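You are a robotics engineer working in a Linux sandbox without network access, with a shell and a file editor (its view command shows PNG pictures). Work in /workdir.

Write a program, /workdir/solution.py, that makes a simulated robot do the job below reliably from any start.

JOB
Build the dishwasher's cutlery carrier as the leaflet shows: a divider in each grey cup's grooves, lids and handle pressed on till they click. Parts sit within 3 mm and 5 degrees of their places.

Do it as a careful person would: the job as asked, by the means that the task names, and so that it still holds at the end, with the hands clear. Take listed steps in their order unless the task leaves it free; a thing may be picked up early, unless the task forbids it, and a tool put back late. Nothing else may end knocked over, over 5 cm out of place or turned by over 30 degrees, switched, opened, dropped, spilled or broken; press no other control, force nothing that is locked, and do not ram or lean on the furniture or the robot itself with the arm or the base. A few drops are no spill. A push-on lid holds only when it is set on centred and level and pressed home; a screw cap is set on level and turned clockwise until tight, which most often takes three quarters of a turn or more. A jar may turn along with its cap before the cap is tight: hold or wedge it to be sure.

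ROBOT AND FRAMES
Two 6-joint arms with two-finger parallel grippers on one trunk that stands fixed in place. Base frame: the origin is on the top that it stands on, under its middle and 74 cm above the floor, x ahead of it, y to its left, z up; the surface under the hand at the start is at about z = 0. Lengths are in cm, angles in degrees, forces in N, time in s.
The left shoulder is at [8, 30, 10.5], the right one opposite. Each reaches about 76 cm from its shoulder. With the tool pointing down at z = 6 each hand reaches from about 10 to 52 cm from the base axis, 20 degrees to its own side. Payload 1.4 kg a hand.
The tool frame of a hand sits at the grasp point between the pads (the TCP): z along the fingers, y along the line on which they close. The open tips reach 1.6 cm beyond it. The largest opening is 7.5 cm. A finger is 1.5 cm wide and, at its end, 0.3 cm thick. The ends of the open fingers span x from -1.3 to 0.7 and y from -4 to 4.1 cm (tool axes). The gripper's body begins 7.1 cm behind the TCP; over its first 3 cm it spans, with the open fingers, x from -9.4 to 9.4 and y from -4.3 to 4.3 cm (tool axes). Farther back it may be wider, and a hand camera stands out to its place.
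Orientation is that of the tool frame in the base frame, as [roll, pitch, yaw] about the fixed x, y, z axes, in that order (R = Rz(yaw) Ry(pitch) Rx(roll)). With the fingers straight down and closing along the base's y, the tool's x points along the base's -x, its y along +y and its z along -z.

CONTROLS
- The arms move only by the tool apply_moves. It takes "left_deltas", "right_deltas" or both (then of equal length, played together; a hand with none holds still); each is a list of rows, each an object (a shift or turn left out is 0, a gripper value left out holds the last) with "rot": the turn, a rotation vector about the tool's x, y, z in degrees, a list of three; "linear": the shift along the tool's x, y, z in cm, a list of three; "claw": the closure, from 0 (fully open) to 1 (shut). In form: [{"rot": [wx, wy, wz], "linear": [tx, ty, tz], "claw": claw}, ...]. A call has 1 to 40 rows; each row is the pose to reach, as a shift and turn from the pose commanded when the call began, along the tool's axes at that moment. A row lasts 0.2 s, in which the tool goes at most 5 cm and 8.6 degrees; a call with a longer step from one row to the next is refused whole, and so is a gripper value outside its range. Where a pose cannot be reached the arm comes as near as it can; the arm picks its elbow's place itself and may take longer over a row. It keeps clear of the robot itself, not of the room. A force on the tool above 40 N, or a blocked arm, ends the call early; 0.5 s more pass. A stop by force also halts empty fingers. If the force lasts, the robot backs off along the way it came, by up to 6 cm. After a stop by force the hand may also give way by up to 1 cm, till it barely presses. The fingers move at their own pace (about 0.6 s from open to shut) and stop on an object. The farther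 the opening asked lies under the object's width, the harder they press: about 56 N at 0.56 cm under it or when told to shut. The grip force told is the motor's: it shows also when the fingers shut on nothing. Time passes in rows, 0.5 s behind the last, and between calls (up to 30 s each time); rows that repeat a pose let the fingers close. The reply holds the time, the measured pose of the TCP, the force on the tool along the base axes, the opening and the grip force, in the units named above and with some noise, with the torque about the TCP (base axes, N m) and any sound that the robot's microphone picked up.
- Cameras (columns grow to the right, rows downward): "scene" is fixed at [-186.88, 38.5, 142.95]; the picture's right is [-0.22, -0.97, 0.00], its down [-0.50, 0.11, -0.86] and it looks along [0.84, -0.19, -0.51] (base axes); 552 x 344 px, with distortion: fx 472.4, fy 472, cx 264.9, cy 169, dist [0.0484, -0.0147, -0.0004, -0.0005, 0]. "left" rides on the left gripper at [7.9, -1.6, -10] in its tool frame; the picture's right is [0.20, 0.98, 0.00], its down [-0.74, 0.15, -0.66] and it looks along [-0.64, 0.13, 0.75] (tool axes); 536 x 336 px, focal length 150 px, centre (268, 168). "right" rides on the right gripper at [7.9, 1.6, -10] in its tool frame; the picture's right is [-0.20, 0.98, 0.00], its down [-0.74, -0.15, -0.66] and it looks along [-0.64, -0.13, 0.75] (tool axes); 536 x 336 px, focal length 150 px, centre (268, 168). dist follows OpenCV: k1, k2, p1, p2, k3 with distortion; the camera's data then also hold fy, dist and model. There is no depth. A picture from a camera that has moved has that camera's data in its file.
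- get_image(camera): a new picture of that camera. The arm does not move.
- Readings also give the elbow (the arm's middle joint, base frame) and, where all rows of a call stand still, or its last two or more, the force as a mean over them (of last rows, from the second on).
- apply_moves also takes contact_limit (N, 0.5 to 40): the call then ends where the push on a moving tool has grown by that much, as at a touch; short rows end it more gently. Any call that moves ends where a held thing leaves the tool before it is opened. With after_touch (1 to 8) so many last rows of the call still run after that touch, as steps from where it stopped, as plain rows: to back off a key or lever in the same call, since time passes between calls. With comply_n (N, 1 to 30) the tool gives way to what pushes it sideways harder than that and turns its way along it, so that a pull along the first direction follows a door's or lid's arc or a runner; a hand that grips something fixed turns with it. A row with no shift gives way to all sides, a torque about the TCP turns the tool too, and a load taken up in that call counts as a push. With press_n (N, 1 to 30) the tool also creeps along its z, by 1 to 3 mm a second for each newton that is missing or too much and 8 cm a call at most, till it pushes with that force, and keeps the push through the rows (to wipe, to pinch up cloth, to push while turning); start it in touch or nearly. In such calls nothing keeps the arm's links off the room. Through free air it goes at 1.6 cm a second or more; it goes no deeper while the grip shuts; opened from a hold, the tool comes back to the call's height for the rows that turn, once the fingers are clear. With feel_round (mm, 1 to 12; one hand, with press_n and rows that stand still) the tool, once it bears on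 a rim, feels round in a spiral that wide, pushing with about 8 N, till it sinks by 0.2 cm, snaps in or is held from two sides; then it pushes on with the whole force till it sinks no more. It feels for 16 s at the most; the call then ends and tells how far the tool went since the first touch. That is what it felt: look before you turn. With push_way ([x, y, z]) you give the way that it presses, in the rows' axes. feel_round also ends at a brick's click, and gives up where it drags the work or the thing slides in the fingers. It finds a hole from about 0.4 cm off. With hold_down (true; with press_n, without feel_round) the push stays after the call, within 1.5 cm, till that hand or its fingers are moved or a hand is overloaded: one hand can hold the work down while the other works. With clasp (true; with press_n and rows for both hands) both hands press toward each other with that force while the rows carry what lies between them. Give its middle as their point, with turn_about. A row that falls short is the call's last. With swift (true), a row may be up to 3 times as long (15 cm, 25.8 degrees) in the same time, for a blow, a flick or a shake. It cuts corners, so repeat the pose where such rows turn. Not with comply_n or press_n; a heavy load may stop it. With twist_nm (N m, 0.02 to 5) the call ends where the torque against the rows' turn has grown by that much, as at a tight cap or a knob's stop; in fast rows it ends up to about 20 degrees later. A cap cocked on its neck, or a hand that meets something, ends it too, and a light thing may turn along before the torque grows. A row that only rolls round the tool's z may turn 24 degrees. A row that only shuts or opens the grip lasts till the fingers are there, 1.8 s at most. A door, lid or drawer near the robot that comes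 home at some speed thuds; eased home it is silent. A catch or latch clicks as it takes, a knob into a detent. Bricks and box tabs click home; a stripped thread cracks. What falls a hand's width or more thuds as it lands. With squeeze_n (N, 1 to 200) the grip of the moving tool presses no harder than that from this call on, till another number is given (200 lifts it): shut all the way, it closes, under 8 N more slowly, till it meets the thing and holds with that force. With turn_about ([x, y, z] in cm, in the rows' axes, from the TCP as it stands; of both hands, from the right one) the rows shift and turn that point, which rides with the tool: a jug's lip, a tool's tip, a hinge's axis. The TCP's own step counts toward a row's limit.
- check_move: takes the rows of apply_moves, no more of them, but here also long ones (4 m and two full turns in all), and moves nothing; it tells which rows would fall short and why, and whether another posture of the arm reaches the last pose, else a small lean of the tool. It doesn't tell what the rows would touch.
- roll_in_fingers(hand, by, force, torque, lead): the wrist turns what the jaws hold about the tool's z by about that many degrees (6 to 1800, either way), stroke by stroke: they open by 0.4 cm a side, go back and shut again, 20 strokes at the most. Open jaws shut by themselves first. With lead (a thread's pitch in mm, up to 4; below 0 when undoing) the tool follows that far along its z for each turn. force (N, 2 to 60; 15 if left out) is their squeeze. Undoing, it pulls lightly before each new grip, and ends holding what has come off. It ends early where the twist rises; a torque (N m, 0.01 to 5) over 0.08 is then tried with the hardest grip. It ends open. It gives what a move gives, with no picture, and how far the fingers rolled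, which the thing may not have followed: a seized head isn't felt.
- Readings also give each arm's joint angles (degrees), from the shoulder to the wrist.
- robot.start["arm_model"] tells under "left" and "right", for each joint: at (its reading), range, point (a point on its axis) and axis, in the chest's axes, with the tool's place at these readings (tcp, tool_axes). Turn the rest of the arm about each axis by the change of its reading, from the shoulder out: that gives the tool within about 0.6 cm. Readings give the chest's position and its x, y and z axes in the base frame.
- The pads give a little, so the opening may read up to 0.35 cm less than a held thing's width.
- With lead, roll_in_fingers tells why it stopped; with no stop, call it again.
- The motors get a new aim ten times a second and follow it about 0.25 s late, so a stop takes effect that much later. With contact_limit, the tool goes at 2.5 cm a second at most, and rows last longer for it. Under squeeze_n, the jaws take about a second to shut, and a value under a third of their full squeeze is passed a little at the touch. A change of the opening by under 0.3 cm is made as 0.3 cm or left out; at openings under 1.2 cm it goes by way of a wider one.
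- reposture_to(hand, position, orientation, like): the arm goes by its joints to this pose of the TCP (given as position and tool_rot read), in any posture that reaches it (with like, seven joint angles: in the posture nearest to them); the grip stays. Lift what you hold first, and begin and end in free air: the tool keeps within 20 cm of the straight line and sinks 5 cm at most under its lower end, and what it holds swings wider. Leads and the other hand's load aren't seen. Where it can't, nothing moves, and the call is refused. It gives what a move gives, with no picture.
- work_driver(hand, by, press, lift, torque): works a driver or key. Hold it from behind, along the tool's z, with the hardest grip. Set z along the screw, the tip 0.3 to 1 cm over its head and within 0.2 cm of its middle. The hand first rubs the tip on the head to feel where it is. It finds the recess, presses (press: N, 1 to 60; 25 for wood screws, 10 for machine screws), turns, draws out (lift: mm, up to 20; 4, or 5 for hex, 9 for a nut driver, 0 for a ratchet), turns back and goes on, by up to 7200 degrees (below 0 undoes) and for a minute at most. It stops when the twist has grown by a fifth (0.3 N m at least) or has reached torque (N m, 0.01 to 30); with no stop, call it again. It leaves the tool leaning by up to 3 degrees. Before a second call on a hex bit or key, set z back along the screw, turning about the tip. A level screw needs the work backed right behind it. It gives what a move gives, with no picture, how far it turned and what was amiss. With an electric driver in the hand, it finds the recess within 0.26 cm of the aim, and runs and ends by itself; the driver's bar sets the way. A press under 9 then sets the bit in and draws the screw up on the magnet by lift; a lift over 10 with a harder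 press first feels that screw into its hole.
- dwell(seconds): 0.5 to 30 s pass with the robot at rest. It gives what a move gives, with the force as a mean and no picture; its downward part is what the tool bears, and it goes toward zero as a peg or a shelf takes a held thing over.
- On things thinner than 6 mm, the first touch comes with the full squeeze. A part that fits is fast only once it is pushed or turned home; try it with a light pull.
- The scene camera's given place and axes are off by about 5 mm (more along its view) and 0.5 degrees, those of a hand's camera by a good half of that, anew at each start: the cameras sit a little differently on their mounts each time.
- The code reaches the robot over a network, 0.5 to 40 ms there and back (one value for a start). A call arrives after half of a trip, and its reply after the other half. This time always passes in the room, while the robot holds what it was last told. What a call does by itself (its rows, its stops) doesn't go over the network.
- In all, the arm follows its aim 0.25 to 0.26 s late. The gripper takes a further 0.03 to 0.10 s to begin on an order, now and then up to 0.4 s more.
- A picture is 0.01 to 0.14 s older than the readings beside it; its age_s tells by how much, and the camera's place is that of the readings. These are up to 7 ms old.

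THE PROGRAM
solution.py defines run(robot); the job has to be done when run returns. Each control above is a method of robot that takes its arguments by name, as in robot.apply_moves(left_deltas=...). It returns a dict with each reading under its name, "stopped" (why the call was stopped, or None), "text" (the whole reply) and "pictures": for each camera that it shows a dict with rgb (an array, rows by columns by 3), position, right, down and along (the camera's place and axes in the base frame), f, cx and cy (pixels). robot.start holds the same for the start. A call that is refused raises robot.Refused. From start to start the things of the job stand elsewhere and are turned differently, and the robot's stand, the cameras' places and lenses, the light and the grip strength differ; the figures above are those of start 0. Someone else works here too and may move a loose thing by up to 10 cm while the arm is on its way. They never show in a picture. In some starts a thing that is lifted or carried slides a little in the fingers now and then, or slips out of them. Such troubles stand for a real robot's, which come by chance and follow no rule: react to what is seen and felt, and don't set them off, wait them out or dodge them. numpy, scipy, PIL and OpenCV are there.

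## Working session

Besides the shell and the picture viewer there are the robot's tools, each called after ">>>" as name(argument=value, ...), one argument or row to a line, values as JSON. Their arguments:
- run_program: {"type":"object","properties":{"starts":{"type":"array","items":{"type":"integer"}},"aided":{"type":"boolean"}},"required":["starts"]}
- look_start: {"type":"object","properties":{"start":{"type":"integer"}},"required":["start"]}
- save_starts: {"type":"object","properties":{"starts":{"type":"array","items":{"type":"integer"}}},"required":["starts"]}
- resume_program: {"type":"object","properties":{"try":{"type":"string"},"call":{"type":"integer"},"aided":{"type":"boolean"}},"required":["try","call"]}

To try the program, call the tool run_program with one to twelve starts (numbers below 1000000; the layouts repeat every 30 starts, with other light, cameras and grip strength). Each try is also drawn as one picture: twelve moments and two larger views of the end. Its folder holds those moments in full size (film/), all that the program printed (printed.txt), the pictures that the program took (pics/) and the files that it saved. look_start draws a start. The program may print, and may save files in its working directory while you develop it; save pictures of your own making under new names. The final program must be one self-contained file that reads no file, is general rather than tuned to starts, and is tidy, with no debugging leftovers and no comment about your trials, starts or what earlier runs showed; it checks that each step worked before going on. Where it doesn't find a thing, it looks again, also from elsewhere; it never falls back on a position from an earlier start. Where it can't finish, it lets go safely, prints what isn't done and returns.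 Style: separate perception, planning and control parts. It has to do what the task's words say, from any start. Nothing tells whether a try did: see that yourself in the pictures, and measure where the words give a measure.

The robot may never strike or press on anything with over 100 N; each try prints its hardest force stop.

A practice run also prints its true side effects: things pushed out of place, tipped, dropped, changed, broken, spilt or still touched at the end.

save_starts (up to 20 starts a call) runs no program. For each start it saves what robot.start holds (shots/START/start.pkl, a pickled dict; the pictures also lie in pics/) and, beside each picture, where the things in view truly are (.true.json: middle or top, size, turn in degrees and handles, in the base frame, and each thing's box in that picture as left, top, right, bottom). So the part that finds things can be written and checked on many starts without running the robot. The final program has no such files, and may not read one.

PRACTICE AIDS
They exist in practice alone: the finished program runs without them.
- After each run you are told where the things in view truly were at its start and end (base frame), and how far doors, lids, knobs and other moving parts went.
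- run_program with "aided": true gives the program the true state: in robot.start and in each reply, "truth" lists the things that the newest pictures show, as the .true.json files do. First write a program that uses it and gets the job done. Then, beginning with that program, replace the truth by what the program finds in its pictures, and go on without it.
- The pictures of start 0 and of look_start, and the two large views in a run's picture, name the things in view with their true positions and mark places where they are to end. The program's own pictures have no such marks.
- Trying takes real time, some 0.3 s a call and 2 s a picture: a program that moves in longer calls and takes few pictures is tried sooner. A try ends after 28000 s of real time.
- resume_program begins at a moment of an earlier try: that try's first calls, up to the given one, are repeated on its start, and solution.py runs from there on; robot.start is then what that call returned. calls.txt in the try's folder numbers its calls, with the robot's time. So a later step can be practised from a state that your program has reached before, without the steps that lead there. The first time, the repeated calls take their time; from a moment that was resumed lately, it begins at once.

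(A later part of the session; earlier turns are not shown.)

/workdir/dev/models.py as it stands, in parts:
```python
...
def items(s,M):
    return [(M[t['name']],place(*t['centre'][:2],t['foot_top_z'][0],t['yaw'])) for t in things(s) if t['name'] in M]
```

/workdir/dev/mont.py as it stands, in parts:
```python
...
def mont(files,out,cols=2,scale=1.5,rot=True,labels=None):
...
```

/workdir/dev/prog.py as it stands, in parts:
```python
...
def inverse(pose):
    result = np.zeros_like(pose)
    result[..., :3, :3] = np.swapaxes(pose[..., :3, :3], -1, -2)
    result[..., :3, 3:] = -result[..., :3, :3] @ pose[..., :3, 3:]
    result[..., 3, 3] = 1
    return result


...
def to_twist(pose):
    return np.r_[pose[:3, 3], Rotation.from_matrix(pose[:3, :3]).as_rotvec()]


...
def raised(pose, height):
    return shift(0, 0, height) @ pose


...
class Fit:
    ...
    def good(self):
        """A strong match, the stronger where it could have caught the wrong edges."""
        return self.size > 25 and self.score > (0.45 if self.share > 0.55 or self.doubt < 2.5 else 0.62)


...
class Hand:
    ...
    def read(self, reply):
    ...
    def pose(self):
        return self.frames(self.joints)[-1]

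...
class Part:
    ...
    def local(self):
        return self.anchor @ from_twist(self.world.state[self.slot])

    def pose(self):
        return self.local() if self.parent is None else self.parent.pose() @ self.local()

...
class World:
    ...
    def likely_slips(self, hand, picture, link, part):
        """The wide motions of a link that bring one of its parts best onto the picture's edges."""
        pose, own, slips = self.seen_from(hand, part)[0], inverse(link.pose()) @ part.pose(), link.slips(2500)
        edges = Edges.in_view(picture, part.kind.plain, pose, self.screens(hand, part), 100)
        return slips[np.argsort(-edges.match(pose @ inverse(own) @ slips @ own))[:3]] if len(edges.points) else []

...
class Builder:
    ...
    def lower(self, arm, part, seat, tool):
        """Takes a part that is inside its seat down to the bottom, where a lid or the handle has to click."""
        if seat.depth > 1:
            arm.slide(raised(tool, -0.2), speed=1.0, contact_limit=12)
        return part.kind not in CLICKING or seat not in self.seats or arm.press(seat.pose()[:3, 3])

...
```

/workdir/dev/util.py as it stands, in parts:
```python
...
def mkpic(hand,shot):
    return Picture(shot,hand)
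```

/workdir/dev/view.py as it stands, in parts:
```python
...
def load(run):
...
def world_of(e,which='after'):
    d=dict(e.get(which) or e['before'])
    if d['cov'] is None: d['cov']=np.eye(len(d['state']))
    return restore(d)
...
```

>>> run_program(
  starts=[0,5,9,12,17,23,26,28],
  aided=true,
)

```text
start 0: the program ran to its end; ended at 262 s after 129 calls; force stops 0; side effects: none; picture: runs/016_start0/film.png
truly, at the start (base frame, cm): carrier frame middle [20.3, -8.7, 1.8], turned -86.0 degrees; cutlery cup middle [7.6, 9.5, 5.0], turned -107.0 degrees; divider middle [26.8, -32.7, 5.7], turned 1.0 degrees; cutlery cup middle [35.9, 23.6, 5.0], turned 95.0 degrees; divider middle [34.6, -32.6, 5.7], turned 1.0 degrees; cutlery cup middle [17.6, 25.2, 5.0], turned 44.0 degrees; divider middle [42.4, -32.5, 5.7], turned 1.0 degrees; small-parts cup middle [38.3, 12.2, 5.0], turned 118.0 degrees; slotted lid middle [32.6, -23.2, 1.3], turned -93.0 degrees; slotted lid middle [38.0, -6.2, 1.3], turned -104.0 degrees; slotted lid middle [34.7, -15.1, 1.3], turned -92.0 degrees; mesh lid middle [35.9, 2.7, 1.3], turned -87.0 degrees; carrier handle middle [30.7, -42.8, 10.1], turned -4.0 degrees; divider stand middle [34.6, -32.6, 1.5], turned 1.0 degrees; hot handle middle [33.9, 34.0, 1.3], turned -70.0 degrees; dome nut middle [41.4, 39.0, 1.1], turned -90.0 degrees
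truly, at the end (base frame, cm): carrier frame middle [20.3, -8.7, 1.8], turned -86.0 degrees; cutlery cup middle [7.6, 9.5, 5.0], turned -107.0 degrees; cutlery cup middle [37.4, 23.7, 5.0], turned 95.0 degrees; divider middle [34.6, -32.6, 5.6], turned 1.0 degrees; cutlery cup middle [17.6, 25.2, 5.0], turned 44.0 degrees; divider middle [41.1, -17.9, 0.8], turned 12.0 degrees; small-parts cup middle [38.3, 12.2, 5.0], turned 118.0 degrees; slotted lid middle [32.1, -22.7, 1.3], turned -83.0 degrees; slotted lid middle [37.7, -6.2, 1.3], turned -104.0 degrees; slotted lid middle [34.7, -15.1, 1.3], turned -92.0 degrees; mesh lid middle [35.9, 2.7, 1.3], turned -87.0 degrees; carrier handle middle [35.8, -17.0, 2.2], turned 99.0 degrees; divider stand middle [34.5, -32.9, 1.5], turned 1.0 degrees; bell cover middle [24.9, 35.0, 1.4], turned -90.0 degrees; bell cover middle [24.9, 43.5, 1.4], turned -90.0 degrees; bonnet nut middle [17.4, 35.0, 0.8], turned -90.0 degrees
calls 129 sim 262.3 real 720 cpu 120

start 5: the program ran to its end; ended at 260 s after 128 calls; force stops 0; side effects: cb handle is still touched; picture: runs/016_start5/film.png
truly, at the start (base frame, cm): carrier frame middle [20.6, -10.0, 1.8], turned -94.0 degrees; cutlery cup middle [9.9, 11.0, 5.0], turned 83.0 degrees; divider middle [26.6, -33.5, 5.7], turned 0.0 degrees; cutlery cup middle [39.7, 24.3, 5.0], turned -107.0 degrees; divider middle [34.4, -33.5, 5.7], turned 0.0 degrees; cutlery cup middle [23.9, 23.8, 5.0], turned 171.0 degrees; divider middle [42.2, -33.7, 5.7], turned 0.0 degrees; small-parts cup middle [42.2, 12.4, 5.0], turned 66.0 degrees; slotted lid middle [41.3, -24.2, 1.3], turned -75.0 degrees; slotted lid middle [39.4, -5.9, 1.3], turned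 -102.0 degrees; slotted lid middle [36.8, -15.1, 1.3], turned -80.0 degrees; mesh lid middle [44.9, 2.8, 1.3], turned -90.0 degrees; carrier handle middle [33.3, -44.5, 10.1], turned -9.0 degrees; hot handle middle [38.9, 34.0, 1.3], turned -70.0 degrees; divider stand middle [34.4, -33.5, 1.5], turned 0.0 degrees; bell cover middle [29.9, 35.0, 1.4], turned -90.0 degrees
truly, at the end (base frame, cm): carrier frame middle [20.6, -10.0, 1.8], turned -94.0 degrees; cutlery cup middle [9.9, 11.0, 5.0], turned 83.0 degrees; divider middle [26.6, -33.5, 5.7], turned 0.0 degrees; cutlery cup middle [47.8, -6.9, 4.5], turned -170.0 degrees; divider middle [28.1, -14.0, 1.8], turned 86.0 degrees; cutlery cup middle [23.9, 23.8, 5.0], turned 171.0 degrees; divider middle [44.8, -26.7, 1.3], turned -22.0 degrees; small-parts cup middle [42.4, 13.1, 5.0], turned 69.0 degrees; slotted lid middle [41.3, -24.2, 1.3], turned -75.0 degrees; slotted lid middle [37.1, -4.3, 1.3], turned -101.0 degrees; slotted lid middle [36.8, -15.1, 1.3], turned -80.0 degrees; mesh lid middle [45.0, 2.8, 1.3], turned -90.0 degrees; carrier handle middle [33.2, -45.7, 10.3], turned -9.0 degrees; handle stand middle [33.3, -44.6, 1.9], turned -9.0 degrees; divider stand middle [34.4, -33.5, 1.5], turned 0.0 degrees; filter housing middle [35.4, -62.0, 6.0], turned -90.0 degrees
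calls 128 sim 259.7 real 700 cpu 116

start 9: the program ran to its end; ended at 255 s after 126 calls; force stops 0; side effects: none; picture: runs/016_start9/film.png
truly, at the start (base frame, cm): carrier frame middle [21.4, -14.9, 1.8], turned -90.0 degrees; cutlery cup middle [26.3, 6.5, 5.0], turned -10.0 degrees; divider middle [19.8, -37.7, 5.7], turned -4.0 degrees; cutlery cup middle [32.7, 17.4, 5.0], turned -84.0 degrees; divider middle [27.6, -38.2, 5.7], turned -4.0 degrees; cutlery cup middle [17.2, 20.5, 5.0], turned 92.0 degrees; divider middle [35.4, -38.7, 5.7], turned -4.0 degrees; small-parts cup middle [44.4, 11.1, 5.0], turned -13.0 degrees; slotted lid middle [33.6, -29.3, 1.3], turned 87.0 degrees; slotted lid middle [37.2, -3.7, 1.3], turned -152.0 degrees; slotted lid middle [33.6, -16.2, 1.3], turned -106.0 degrees; mesh lid middle [7.2, -15.4, 1.3], turned 3.0 degrees; carrier handle middle [30.3, -46.6, 10.1], turned 0.0 degrees; dome nut middle [41.4, 34.0, 1.1], turned -90.0 degrees; hot handle middle [33.9, 29.0, 1.3], turned -70.0 degrees; filter housing middle [10.4, -67.0, 6.0], turned -90.0 degrees
truly, at the end (base frame, cm): carrier frame middle [21.3, -14.9, 1.8], turned -90.0 degrees; cutlery cup middle [26.2, 6.4, 5.0], turned -10.0 degrees; divider middle [20.4, -35.2, 5.7], turned 31.0 degrees; cutlery cup middle [32.7, 17.4, 5.0], turned -84.0 degrees; divider middle [30.4, -17.2, 0.9], turned 155.0 degrees; cutlery cup middle [17.2, 20.5, 5.0], turned 92.0 degrees; divider middle [29.2, -17.2, 1.1], turned -5.0 degrees; small-parts cup middle [44.4, 11.1, 5.0], turned -13.0 degrees; slotted lid middle [33.5, -20.5, 1.3], turned 121.0 degrees; slotted lid middle [33.9, -3.5, 1.3], turned -125.0 degrees; slotted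 lid middle [34.6, -11.0, 1.3], turned -117.0 degrees; mesh lid middle [7.2, -15.4, 1.3], turned 3.0 degrees; carrier handle middle [34.6, -34.6, 10.1], turned 37.0 degrees; divider stand middle [27.0, -31.2, 1.5], turned 31.0 degrees; handle stand middle [34.6, -34.6, 1.7], turned 37.0 degrees; bell cover middle [24.9, 38.5, 1.4], turned -90.0 degrees
calls 126 sim 255.2 real 715 cpu 118

start 12: the program ran to its end; ended at 157 s after 72 calls; force stops 0; side effects: none; picture: runs/016_start12/film.png
truly, at the start (base frame, cm): carrier frame middle [29.4, -30.1, 1.8], turned -91.0 degrees; cutlery cup middle [9.9, -13.3, 5.0], turned 145.0 degrees; divider middle [26.6, -53.5, 5.7], turned 0.0 degrees; cutlery cup middle [35.3, -7.9, 5.0], turned 5.0 degrees; divider middle [34.4, -53.5, 5.7], turned 0.0 degrees; cutlery cup middle [22.6, -7.5, 5.0], turned 39.0 degrees; divider middle [42.2, -53.5, 5.7], turned 0.0 degrees; small-parts cup middle [15.5, 5.4, 5.0], turned 123.0 degrees; slotted lid middle [44.4, -45.0, 1.3], turned -96.0 degrees; slotted lid middle [43.2, -26.7, 1.3], turned -95.0 degrees; slotted lid middle [43.8, -36.5, 1.3], turned -86.0 degrees; mesh lid middle [47.3, -10.8, 1.3], turned 5.0 degrees; carrier handle middle [31.2, -62.3, 10.1], turned -3.0 degrees; cold handle middle [38.9, 24.0, 1.3], turned -35.0 degrees; bell cover middle [29.9, 23.5, 1.4], turned -90.0 degrees; dome nut middle [46.4, 19.0, 1.1], turned -90.0 degrees
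truly, at the end (base frame, cm): carrier frame middle [29.4, -30.1, 1.8], turned -91.0 degrees; cutlery cup middle [9.9, -13.3, 5.0], turned 145.0 degrees; divider middle [26.6, -53.5, 5.7], turned 0.0 degrees; cutlery cup middle [35.3, -7.9, 5.0], turned 5.0 degrees; divider middle [34.4, -53.5, 5.7], turned 0.0 degrees; cutlery cup middle [21.8, -7.1, 5.0], turned 39.0 degrees; divider middle [42.2, -53.5, 5.7], turned 0.0 degrees; small-parts cup middle [15.5, 5.4, 5.0], turned 123.0 degrees; slotted lid middle [44.4, -45.0, 1.3], turned -96.0 degrees; slotted lid middle [35.9, -35.5, 3.3], turned -89.0 degrees; slotted lid middle [44.1, -36.5, 1.3], turned -88.0 degrees; mesh lid middle [47.3, -10.8, 1.3], turned 5.0 degrees; carrier handle middle [31.2, -62.3, 10.1], turned -3.0 degrees; divider stand middle [34.4, -53.5, 1.5], turned 0.0 degrees; handle stand middle [31.2, -62.3, 1.7], turned -3.0 degrees; faucet base middle [35.4, 46.0, 6.3], turned -90.0 degrees
calls 72 sim 156.6 real 553 cpu 99

start 17: the program ran to its end; ended at 259 s after 128 calls; force stops 0; side effects: none; picture: runs/016_start17/film.png
truly, at the start (base frame, cm): carrier frame middle [22.6, -14.5, 1.8], turned 100.0 degrees; cutlery cup middle [34.0, 12.3, 5.0], turned -74.0 degrees; cutlery cup middle [40.1, 23.1, 5.0], turned -10.0 degrees; divider middle [25.6, -35.8, 5.7], turned -1.0 degrees; cutlery cup middle [22.7, 22.5, 5.0], turned 77.0 degrees; divider middle [33.4, -35.9, 5.7], turned -1.0 degrees; small-parts cup middle [53.7, 12.2, 5.0], turned 128.0 degrees; slotted lid middle [37.3, -25.3, 1.3], turned -82.0 degrees; slotted lid middle [39.5, -6.2, 1.3], turned -76.0 degrees; slotted lid middle [40.1, -15.3, 1.3], turned -80.0 degrees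; mesh lid middle [39.9, 2.9, 1.3], turned -87.0 degrees; carrier handle middle [34.7, -44.9, 10.1], turned -6.0 degrees; hot handle middle [38.9, 34.0, 1.3], turned -70.0 degrees; bell cover middle [29.9, 35.0, 1.4], turned -90.0 degrees; dome nut middle [46.4, 39.0, 1.1], turned -90.0 degrees; cold handle middle [38.9, 44.0, 1.3], turned -35.0 degrees
truly, at the end (base frame, cm): carrier frame middle [22.6, -14.5, 1.8], turned 100.0 degrees; cutlery cup middle [34.0, 12.3, 5.0], turned -74.0 degrees; divider middle [17.8, -35.6, 5.7], turned -1.0 degrees; cutlery cup middle [40.1, 23.1, 5.0], turned -10.0 degrees; divider middle [18.2, -32.2, 2.2], turned 89.0 degrees; cutlery cup middle [22.6, 22.6, 5.0], turned 77.0 degrees; divider middle [19.6, -30.5, 2.3], turned -179.0 degrees; small-parts cup middle [53.7, 12.2, 5.0], turned 128.0 degrees; slotted lid middle [37.3, -25.3, 1.3], turned -82.0 degrees; slotted lid middle [37.1, -7.2, 1.3], turned -78.0 degrees; slotted lid middle [40.1, -15.3, 1.3], turned -80.0 degrees; mesh lid middle [39.9, 2.9, 1.3], turned -87.0 degrees; carrier handle middle [34.9, -44.0, 10.2], turned -5.0 degrees; divider stand middle [25.6, -35.7, 1.5], turned -1.0 degrees; handle stand middle [34.7, -44.9, 1.8], turned -5.0 degrees; bonnet nut middle [22.4, 35.0, 0.8], turned -90.0 degrees
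calls 128 sim 259.1 real 704 cpu 115

start 23: the program ran to its end; ended at 261 s after 128 calls; force stops 0; side effects: none; picture: runs/016_start23/film.png
truly, at the start (base frame, cm): carrier frame middle [21.7, -2.2, 1.8], turned -69.0 degrees; cutlery cup middle [15.6, 21.7, 5.0], turned -89.0 degrees; divider middle [21.5, -22.7, 5.7], turned -2.0 degrees; cutlery cup middle [48.7, 30.8, 5.0], turned 17.0 degrees; divider middle [29.3, -23.0, 5.7], turned -2.0 degrees; cutlery cup middle [22.9, 35.9, 5.0], turned -11.0 degrees; divider middle [37.1, -23.3, 5.7], turned -2.0 degrees; small-parts cup middle [38.0, 23.4, 5.0], turned -93.0 degrees; slotted lid middle [41.7, -14.3, 1.3], turned -93.0 degrees; slotted lid middle [38.1, 2.7, 1.3], turned -82.0 degrees; slotted lid middle [41.0, -5.8, 1.3], turned -98.0 degrees; mesh lid middle [42.4, 13.3, 1.3], turned -91.0 degrees; carrier handle middle [35.6, -33.7, 10.1], turned 5.0 degrees; divider stand middle [29.3, -23.0, 1.5], turned -2.0 degrees; handle stand middle [35.6, -33.7, 1.7], turned 5.0 degrees; hot handle middle [38.9, 44.0, 1.3], turned -70.0 degrees
truly, at the end (base frame, cm): carrier frame middle [21.7, -2.2, 1.8], turned -69.0 degrees; cutlery cup middle [15.6, 21.7, 5.0], turned -89.0 degrees; divider middle [21.3, -22.6, 5.7], turned -2.0 degrees; cutlery cup middle [56.5, 27.3, 2.9], turned 15.0 degrees; divider middle [29.0, -22.9, 5.7], turned -2.0 degrees; cutlery cup middle [22.9, 35.9, 5.0], turned -11.0 degrees; divider middle [29.4, -15.1, 2.6], turned -55.0 degrees; small-parts cup middle [38.0, 23.4, 5.0], turned -93.0 degrees; slotted lid middle [44.6, -10.6, 1.3], turned -89.0 degrees; slotted lid middle [38.1, 2.5, 1.3], turned -83.0 degrees; slotted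 lid middle [41.0, -4.9, 1.3], turned -88.0 degrees; mesh lid middle [42.4, 13.3, 1.3], turned -91.0 degrees; carrier handle middle [51.2, -24.2, 3.0], turned 120.0 degrees; divider stand middle [29.1, -22.9, 1.5], turned -2.0 degrees; handle stand middle [35.5, -33.7, 1.7], turned 5.0 degrees; bonnet nut middle [22.4, 45.0, 0.8], turned -90.0 degrees
calls 128 sim 260.7 real 696 cpu 119

start 26: the program ran to its end; ended at 152 s after 72 calls; force stops 0; side effects: none; picture: runs/016_start26/film.png
truly, at the start (base frame, cm): carrier frame middle [24.0, -29.1, 1.8], turned -83.0 degrees; cutlery cup middle [13.4, -7.3, 5.0], turned -75.0 degrees; divider middle [13.9, -50.1, 5.7], turned -10.0 degrees; cutlery cup middle [56.0, -2.5, 5.0], turned -64.0 degrees; divider middle [21.6, -51.4, 5.7], turned -10.0 degrees; cutlery cup middle [30.3, -6.6, 5.0], turned 89.0 degrees; divider middle [29.3, -52.7, 5.7], turned -10.0 degrees; small-parts cup middle [41.7, -7.7, 5.0], turned -78.0 degrees; slotted lid middle [41.6, -50.1, 1.3], turned -77.0 degrees; slotted lid middle [43.2, -26.2, 1.3], turned -76.0 degrees; slotted lid middle [41.5, -40.0, 1.3], turned -112.0 degrees; mesh lid middle [42.7, -16.8, 1.3], turned -92.0 degrees; carrier handle middle [35.2, -64.9, 10.1], turned -8.0 degrees; cold handle middle [38.9, 24.0, 1.3], turned -35.0 degrees; bell cover middle [29.9, 23.5, 1.4], turned -90.0 degrees; dome nut middle [46.4, 19.0, 1.1], turned -90.0 degrees
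truly, at the end (base frame, cm): carrier frame middle [24.0, -29.1, 1.8], turned -83.0 degrees; cutlery cup middle [13.4, -7.3, 5.0], turned -75.0 degrees; divider middle [13.9, -50.1, 5.7], turned -10.0 degrees; cutlery cup middle [56.0, -2.5, 5.0], turned -64.0 degrees; divider middle [21.6, -51.4, 5.7], turned -10.0 degrees; cutlery cup middle [29.3, -7.3, 5.0], turned 78.0 degrees; divider middle [29.3, -52.7, 5.7], turned -10.0 degrees; small-parts cup middle [41.7, -7.7, 5.0], turned -78.0 degrees; slotted lid middle [41.3, -49.6, 1.3], turned -76.0 degrees; slotted lid middle [43.2, -26.2, 1.3], turned -76.0 degrees; slotted lid middle [41.5, -40.0, 1.3], turned -112.0 degrees; mesh lid middle [42.7, -16.8, 1.3], turned -92.0 degrees; carrier handle middle [35.2, -64.9, 10.1], turned -8.0 degrees; divider stand middle [21.6, -51.4, 1.5], turned -10.0 degrees; handle stand middle [35.2, -64.9, 1.7], turned -8.0 degrees; faucet base middle [35.4, 46.0, 6.3], turned -90.0 degrees
calls 72 sim 152.4 real 537 cpu 101

start 28: the program ran to its end; ended at 184 s after 83 calls; force stops 0; side effects: none; picture: runs/016_start28/film.png
truly, at the start (base frame, cm): carrier frame middle [24.5, -19.5, 1.8], turned -82.0 degrees; cutlery cup middle [30.4, 11.5, 5.0], turned 77.0 degrees; divider middle [19.1, -43.0, 5.7], turned -1.0 degrees; cutlery cup middle [44.4, 9.6, 5.0], turned -55.0 degrees; divider middle [26.9, -43.1, 5.7], turned -1.0 degrees; cutlery cup middle [13.4, 6.4, 5.0], turned -54.0 degrees; divider middle [34.7, -43.2, 5.7], turned -1.0 degrees; small-parts cup middle [31.3, 1.3, 5.0], turned -87.0 degrees; slotted lid middle [37.6, -33.1, 1.3], turned -90.0 degrees; slotted lid middle [40.7, -16.6, 1.3], turned -81.0 degrees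; slotted lid middle [40.9, -25.3, 1.3], turned -90.0 degrees; mesh lid middle [39.3, -7.5, 1.3], turned -92.0 degrees; carrier handle middle [35.3, -54.1, 10.1], turned 4.0 degrees; cold handle middle [38.9, 34.0, 1.3], turned -35.0 degrees; hot handle middle [38.9, 24.0, 1.3], turned -70.0 degrees; filter housing middle [15.4, -72.0, 6.0], turned -90.0 degrees
truly, at the end (base frame, cm): carrier frame middle [24.5, -19.5, 1.8], turned -82.0 degrees; cutlery cup middle [37.1, 17.7, 5.0], turned 78.0 degrees; divider middle [19.1, -43.0, 5.7], turned -1.0 degrees; cutlery cup middle [44.4, 9.6, 5.0], turned -55.0 degrees; cutlery cup middle [13.4, 6.4, 5.0], turned -54.0 degrees; divider middle [34.7, -43.2, 5.7], turned -1.0 degrees; small-parts cup middle [31.3, 1.3, 5.0], turned -87.0 degrees; slotted lid middle [40.0, -33.1, 1.3], turned -174.0 degrees; slotted lid middle [40.7, -16.6, 1.3], turned -81.0 degrees; slotted lid middle [40.9, -25.3, 1.3], turned -90.0 degrees; mesh lid middle [39.1, -6.9, 1.3], turned -92.0 degrees; carrier handle middle [35.1, -24.5, 3.1], turned 58.0 degrees; bonnet nut middle [22.4, 33.5, 0.8], turned -90.0 degrees; bell cover middle [29.9, 33.5, 1.4], turned -90.0 degrees; divider stand middle [26.9, -43.1, 1.5], turned -1.0 degrees; bonnet nut middle [22.4, 25.0, 0.8], turned -90.0 degrees
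calls 83 sim 184.1 real 597 cpu 109
```

```bash
cd /workdir && grep -h "VIEWS\|SETBACK\|no step\|DROP\|Traceback\|stopped in" runs/016_start*/trace.txt | grep -v "held thing left" | cut -c1-190
```

```text
DROP divider 6 17
SETBACK the divider slipped out of the fingers
VIEWS divider [20, 21, 22] [ 33.28 -10.64   0.  ] 2.7s [([26.8, -32.7, 5.7], 0), ([34.6, -32.6, 5.7], 0), ([41.1, -17.9, 0.8], 88)]
DROP grey cup 2 19
SETBACK the grey cup slipped out of the fingers
VIEWS grey cup [27, 28, 29] [39.36 20.36  0.  ] 3.0s [([7.6, 9.5, 5.0], 0), ([37.4, 23.7, 5.0], 0), ([17.6, 25.2, 5.0], 0)]
DROP slotted lid 1 10
SETBACK the slotted lid slipped out of the fingers
VIEWS slotted lid [34, 35, 36] [29.38 -2.83  0.  ] 2.6s [([32.6, -23.2, 1.3], 0), ([37.8, -6.2, 1.3], 0), ([34.7, -15.1, 1.3], 0)]
DROP divider 1 16
SETBACK the divider slipped out of the fingers
VIEWS divider [41, 42, 43] [ 34.67 -22.44   0.  ] 2.5s [([26.8, -32.7, 5.7], 0), ([34.6, -32.9, 5.7], 4), ([41.1, -17.9, 0.8], 88)]
DROP handle 11 20
SETBACK the handle slipped out of the fingers
VIEWS handle [48, 49, 50] [30.34 -8.65  0.  ] 2.4s [([35.8, -17.0, 2.2], 90)]
no step divider
DROP grey cup 2 23
SETBACK the grey cup slipped out of the fingers
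VIEWS grey cup [20, 21, 22] [26.02 -8.11  0.  ] 2.7s [([9.9, -13.3, 5.0], 0), ([35.3, -7.9, 5.0], 0), ([21.8, -7.1, 5.0], 0)]
DROP slotted lid 7 10
SETBACK the slotted lid slipped out of the fingers
VIEWS slotted lid [27, 28, 29] [ 29.09 -36.08   0.  ] 2.5s [([44.4, -45.0, 1.3], 0), ([35.9, -35.5, 3.3], 32), ([44.1, -36.5, 1.3], 0)]
no step divider
no step handle
DROP divider 10 17
SETBACK the divider slipped out of the fingers
VIEWS divider [20, 21, 22] [ 25.47 -11.39   0.  ] 2.8s [([17.8, -35.6, 5.7], 0), ([25.6, -35.7, 5.7], 0), ([19.6, -30.5, 2.3], 77)]
DROP grey cup 1 14
SETBACK the grey cup slipped out of the fingers
VIEWS grey cup [27, 28, 29] [22.05 12.26  0.  ] 2.6s [([34.0, 12.3, 5.0], 0), ([40.1, 23.1, 5.0], 0), ([22.6, 22.6, 5.0], 0)]
DROP slotted lid 3 10
SETBACK the slotted lid slipped out of the fingers
VIEWS slotted lid [34, 35, 36] [26.62 -9.1   0.  ] 2.7s [([37.3, -25.3, 1.3], 0), ([37.1, -7.2, 1.3], 0), ([40.1, -15.3, 1.3], 0)]
DROP divider 3 17
SETBACK the divider slipped out of the fingers
VIEWS divider [41, 42, 43] [ 28.39 -25.53   0.  ] 2.5s [([17.8, -35.6, 5.7], 0), ([18.2, -32.2, 2.2], 90), ([19.6, -30.5, 2.3], 77)]
DROP handle 1 18
SETBACK the handle slipped out of the fingers
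VIEWS handle [48, 49, 50] [ 36.56 -33.99   0.  ] 2.3s [([34.9, -44.0, 10.2], 6)]
DROP divider 8 19
SETBACK the divider slipped out of the fingers
VIEWS divider [20, 21, 22] [29.15 -4.21  0.  ] 3.0s [([21.5, -22.7, 5.7], 0), ([29.3, -23.0, 5.7], 0), ([29.4, -15.1, 2.6], 90)]
DROP grey cup 7 19
SETBACK the grey cup slipped out of the fingers
VIEWS grey cup [27, 28, 29] [48.53 21.59  0.  ] 3.0s [([15.6, 21.7, 5.0], 0), ([56.5, 27.3, 2.9], 90), ([22.9, 35.9, 5.0], 0)]
DROP slotted lid 1 11
SETBACK the slotted lid slipped out of the fingers
VIEWS slotted lid [34, 35, 36] [29.96  1.66  0.  ] 3.3s [([41.7, -14.3, 1.3], 0), ([38.1, 2.5, 1.3], 0), ([41.0, -5.8, 1.3], 0)]
DROP divider 1 19
SETBACK the divider slipped out of the fingers
VIEWS divider [41, 42, 43] [ 29.41 -16.7    0.  ] 2.5s [([21.5, -22.6, 5.7], 0), ([29.3, -23.3, 5.6], 5), ([29.4, -15.1, 2.6], 90)]
DROP handle 7 18
SETBACK the handle slipped out of the fingers
VIEWS handle [48, 49, 50] [31.29 -8.13  0.  ] 2.5s [([51.2, -24.2, 3.0], 92)]
no step divider
DROP grey cup 2 10
SETBACK the grey cup slipped out of the fingers
VIEWS grey cup [20, 21, 22] [ 26.13 -17.67   0.  ] 3.4s [([13.4, -7.3, 5.0], 0), ([56.0, -2.5, 5.0], 0), ([29.3, -7.3, 5.0], 0)]
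DROP slotted lid 1 12
SETBACK the slotted lid slipped out of the fingers
VIEWS slotted lid [27, 28, 29] [ 34.69 -43.88   0.  ] 2.9s [([41.3, -49.6, 1.3], 0), ([43.2, -26.2, 1.3], 0), ([41.5, -40.0, 1.3], 0)]
no step divider
no step handle
no step divider
SETBACK the grey cup is not where it was
VIEWS grey cup [18, 19, 20] [30.36 10.99  0.  ] 3.2s [([37.1, 17.7, 5.0], 0), ([44.4, 9.6, 5.0], 0), ([13.4, 6.4, 5.0], 0)]
DROP slotted lid 5 9
SETBACK the slotted lid slipped out of the fingers
VIEWS slotted lid [25, 26, 27] [ 25.19 -25.96   0.  ] 3.0s [([34.9, -30.2, 1.8], 12), ([40.7, -16.6, 1.3], 0), ([40.9, -25.3, 1.3], 0)]
no step divider
DROP handle 15 24
SETBACK the handle slipped out of the fingers
VIEWS handle [32, 33, 34] [ 30.22 -14.49   0.  ] 3.0s [([35.1, -24.5, 3.1], 83)]
DROP divider 9 16
SETBACK the divider slipped out of the fingers
VIEWS divider [20, 21, 22] [24.23 -6.77  0.  ] 3.0s [([26.6, -33.5, 5.7], 0), ([28.1, -14.0, 1.8], 68), ([42.2, -33.7, 5.7], 3)]
DROP grey cup 11 20
SETBACK the grey cup slipped out of the fingers
VIEWS grey cup [27, 28, 29] [29.54 -0.55  0.  ] 2.9s [([9.9, 11.0, 5.0], 0), ([47.8, -6.9, 4.5], 90), ([23.9, 23.8, 5.0], 0)]
DROP slotted lid 3 11
SETBACK the slotted lid slipped out of the fingers
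VIEWS slotted lid [34, 35, 36] [26.31 -3.38  0.  ] 2.8s [([41.3, -24.2, 1.3], 0), ([37.1, -4.3, 1.3], 0), ([36.8, -15.1, 1.3], 0)]
DROP divider 2 17
SETBACK the divider slipped out of the fingers
VIEWS divider [41, 42, 43] [ 38.5  -21.01   0.  ] 2.6s [([26.6, -33.5, 5.7], 0), ([28.1, -14.0, 1.8], 68), ([44.8, -26.7, 1.3], 91)]
DROP handle 1 23
SETBACK the handle slipped out of the fingers
VIEWS handle [48, 49, 50] [ 37.24 -39.1    0.  ] 2.4s [([33.2, -45.7, 10.3], 7)]
DROP divider 10 16
SETBACK the divider slipped out of the fingers
VIEWS divider [20, 21, 22] [ 22.61 -10.47   0.  ] 2.9s [([19.8, -37.7, 5.7], 0), ([31.0, -23.9, 1.6], 77), ([35.4, -38.7, 5.7], 0)]
DROP grey cup 1 14
SETBACK the grey cup slipped out of the fingers
VIEWS grey cup [27, 28, 29] [26.67 -4.33  0.  ] 2.8s [([26.2, 6.4, 5.0], 0), ([32.7, 17.4, 5.0], 0), ([17.2, 20.5, 5.0], 0)]
DROP slotted lid 4 12
SETBACK the slotted lid slipped out of the fingers
VIEWS slotted lid [34, 35, 36] [25.34 -7.13  0.  ] 2.7s [([33.6, -29.3, 1.3], 0), ([33.6, -4.7, 1.3], 0), ([33.6, -16.2, 1.3], 0)]
DROP divider 8 16
SETBACK the divider slipped out of the fingers
VIEWS divider [41, 42, 43] [ 26.83 -13.19   0.  ] 2.6s [([19.8, -37.7, 5.7], 0), ([31.4, -23.9, 0.8], 84), ([31.0, -23.1, 1.0], 82)]
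DROP handle 9 19
SETBACK the handle slipped out of the fingers
VIEWS handle [48, 49, 50] [ 30.36 -17.59   0.  ] 2.8s [([34.6, -34.6, 10.1], 0)]
```

```bash
cd /workdir && grep -B14 -A4 "DROP handle" runs/016_start9/trace.txt | cut -c1-220; cd dev; python3 view.py 016_start9 "[45,46,47]" 3 1 "(0,0,536,336)" o
```

```text
   #105 t=216.3 r rows=13 {} [26.18 -3.39 18.14] F [0.2 0.1 0.4] w 7.45 
  pic42 #106 t=216.3 r jump 0.07 0.11  others 0.76 0.84 0.73 0.75 0.73 0.82
   #107 t=221.6 r rows=19 {} [ 26.2  -17.46  17.44] F [1.1 0.4 1.4] w 7.45 
  pic43 #108 t=221.6 r jump 0.06 0.12  others 0.73 0.81 0.64 0.72 0.82 0.84
VIEWS divider [41, 42, 43] [ 26.83 -13.19   0.  ] 2.6s [([19.8, -37.7, 5.7], 0), ([31.4, -23.9, 0.8], 84), ([31.0, -23.1, 1.0], 82)]
   #109 t=225.7 r rows=15 {} [ 30.02 -47.64  21.74] F [0.1 0.5 0.4] w 4.95 
  pic44 #110 t=225.7 r jump 0.13 0.13  handle0:0.56/193/0.65 e=[-0.9  -0.1  -0.07] -1.2 tilt 0.1/0 others 0.83 0.62 0.78 0.76 0.83
   #111 t=227.2 r rows=4 {} [ 30.04 -47.56  20.47] F [ 0.6 -0.7  1.1] w 4.95 
  pic45 #112 t=227.2 r jump 0.06 0.19  handle0:0.61/209/0.66 e=[-0.89 -0.09 -0.07] -1.2 tilt 0.1/0 others 0.82 0.59 0.78 0.76 0.87
   #113 t=228.9 r rows=5 {} [ 29.98 -47.6   18.16] F [ 1.  -1.7  1.4] w 4.95 
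   #114 t=230.7 r rows=1 {'squeeze_n': 40} [ 30.03 -47.51  18.19] F [ 0.  -1.2  0.8] w 2.30 
[230.7 #114] width 2.30
   #115 t=232.7 r rows=5 {} [ 29.98 -47.39  21.01] F [-0.9  1.3 -2.2] w 2.26 
  pic46 #116 t=232.7 r jump 0.01 0.07  handle0:0.43/153/0.35 BAD e=[-1.02 -0.08  2.47] -0.9 tilt 0.7/0 others 0.64 0.66 0.78 0.74 0.83
DROP handle 9 19
   #117 t=236.4 r rows=13 {} [ 30.71 -17.13  23.9 ] F [ 0.6 -0.2  0.1] w 2.96 
   #118 t=237.9 r rows=1 {} [ 30.55 -17.07  23.93] F [0.7 0.9 0.8] w 0.00 
SETBACK the handle slipped out of the fingers
   #119 t=239.2 r rows=2 {} [ 30.5  -17.06  23.91] F [-0.3  0.5  0.2] w 7.49 
```

View /workdir/dev/m.png

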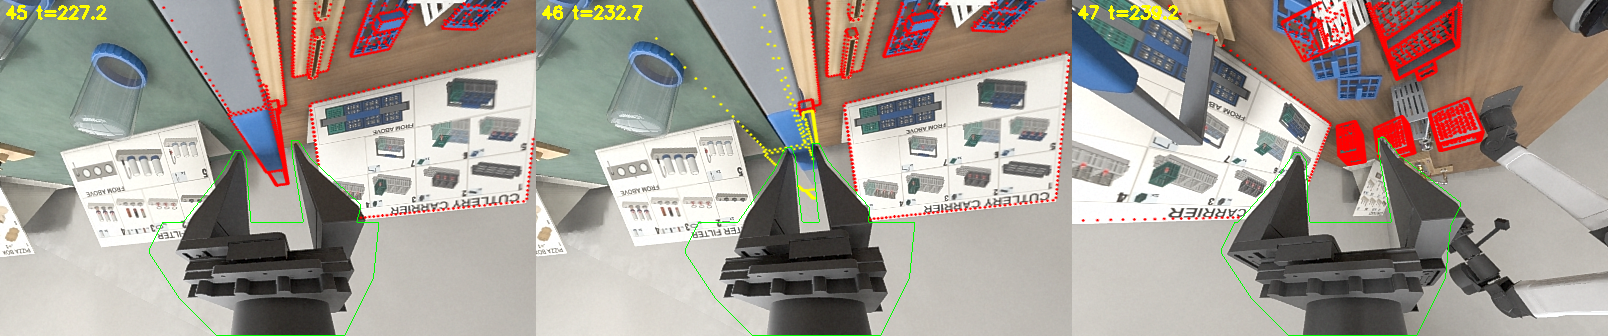

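```bash
cd /workdir/dev && cat > t_x.py <<'EOF'
from view import *
import glob
P=load('016_start9'); e=P[46]
for seed in range(4):
    w=world_of(e,'before'); w.rng=np.random.default_rng(seed); h=w.hands[e['h']]; pic=mkpic(h,e['pic']); p=w.load(h)
    s0=(w.state.copy(),w.covariance.copy(),p.anchor); L=p.local()
    for slip in list(w.likely_slips(h,pic,p,p))+[inverse(p.pose())@raised(p.pose(),-2.5)]:
        p.put(h,L@slip,p.slack/2,p.slack); f=w.fit(h,pic,p); print(seed,to_twist(slip)*[1,1,1,57,57,57],'%.2f %.0f %.2f doubt %.1f'%(f.score,f.size,f.share,f.doubt),f.good())
        w.state,w.covariance,p.anchor=s0[0].copy(),s0[1].copy(),s0[2]
R={}
for d in sorted(glob.glob('/workdir/runs/01[456]*/trace.txt')):
    L=open(d).read().split('\n')
    for i,l in enumerate(L):
        if '] width' in l and len(L)>i+2 and 'contact_limit' not in L[i+1]:
            m=[x for x in L[i+2:i+4] if x.startswith('  pic')]
            if m:
                f=m[0].split()[7]; k=f.split(':')[0][:-1]; R.setdefault(k,[]).append([float(x) for x in f.split(':')[1].split('/')])
for k,v in R.items(): v=np.array(v); print(k,len(v),np.sort(v[:,0])[:6],np.median(v[:,0]),'size',np.percentile(v[:,1],[0,50]),'share',np.percentile(v[:,2],[0,50]))
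EOF
python3 t_x.py
```

```text
0 [ 0.33  0.02 -2.64  0.05  0.34  0.42] 0.62 158 0.39 doubt 2.5 False
0 [ 0.33 -0.21 -2.61 -0.65 -0.03  0.12] 0.51 147 0.39 doubt 2.6 False
0 [ 0.93 -0.03 -2.71 -0.    0.56  0.72] 0.56 156 0.39 doubt 2.5 False
0 [ 0.03 -0.01 -2.5   0.    0.    0.  ] 0.65 153 0.39 doubt 2.6 True
1 [ 0.87  0.06 -2.39  0.2   1.04  0.03] 0.57 147 0.39 doubt 2.8 False
1 [ 1.62  0.02 -2.44  0.07  1.38 -0.27] 0.59 138 0.36 doubt 2.9 False
1 [ 0.9  -0.03 -2.36 -0.17  1.02 -0.21] 0.60 138 0.39 doubt 2.8 False
1 [ 0.03 -0.01 -2.5   0.    0.    0.  ] 0.64 153 0.39 doubt 2.6 True
2 [ 1.56  0.27 -2.28  0.88  0.91 -0.05] 0.57 144 0.39 doubt 2.9 False
2 [ 0.76  0.08 -2.23  0.18  0.07  0.05] 0.60 147 0.38 doubt 2.8 False
2 [ 0.72 -0.01 -2.32 -0.07  0.78 -0.32] 0.61 143 0.38 doubt 2.8 False
2 [ 0.03 -0.01 -2.5   0.    0.    0.  ] 0.65 153 0.39 doubt 2.6 True
3 [ 1.18 -0.07 -2.34 -0.19  0.4   0.21] 0.59 144 0.38 doubt 2.8 False
3 [ 0.97 -0.02 -2.35 -0.04  0.42 -0.21] 0.60 145 0.38 doubt 2.8 False
3 [ 0.79  0.04 -2.67  0.09 -1.09 -0.21] 0.64 142 0.39 doubt 2.4 True
3 [ 0.03 -0.01 -2.5   0.    0.    0.  ] 0.64 153 0.39 doubt 2.6 True
grey_cup 63 [0.58 0.63 0.64 0.64 0.65 0.65] 0.74 size [233. 386.] share [0.59 0.77]
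green_cup 20 [0.6  0.63 0.69 0.7  0.7  0.73] 0.775 size [281. 386.] share [0.65 0.76]
divider 58 [0.64 0.65 0.66 0.66 0.66 0.66] 0.74 size [46.  58.5] share [0.55 0.6 ]
slotted_lid 55 [0.64 0.64 0.64 0.64 0.64 0.64] 0.76 size [140. 202.] share [0.64 0.72]
mesh_lid 16 [0.58 0.61 0.62 0.62 0.66 0.67] 0.685 size [ 97. 137.] share [0.65 0.72]
handle 21 [0.43 0.43 0.52 0.55 0.55 0.55] 0.59 size [108. 152.] share [0.31 0.35]
```

```bash
cd /workdir/dev && python3 - <<'EOF'
from view import *
ims=[];labs=[]
for run,idx in (('016_start0',(20,21,22)),('016_start5',(20,21,22)),('016_start28',(32,33,34))):
    P=load(run)
    for i in idx: ims.append(np.ascontiguousarray(P[i]['pic']['rgb'][...,::-1])); labs.append(f'{run[4:]} {i}')
mont(ims,'m.png',3,1,rot=False,labels=labs)
EOF
```

```text
(no output)
```

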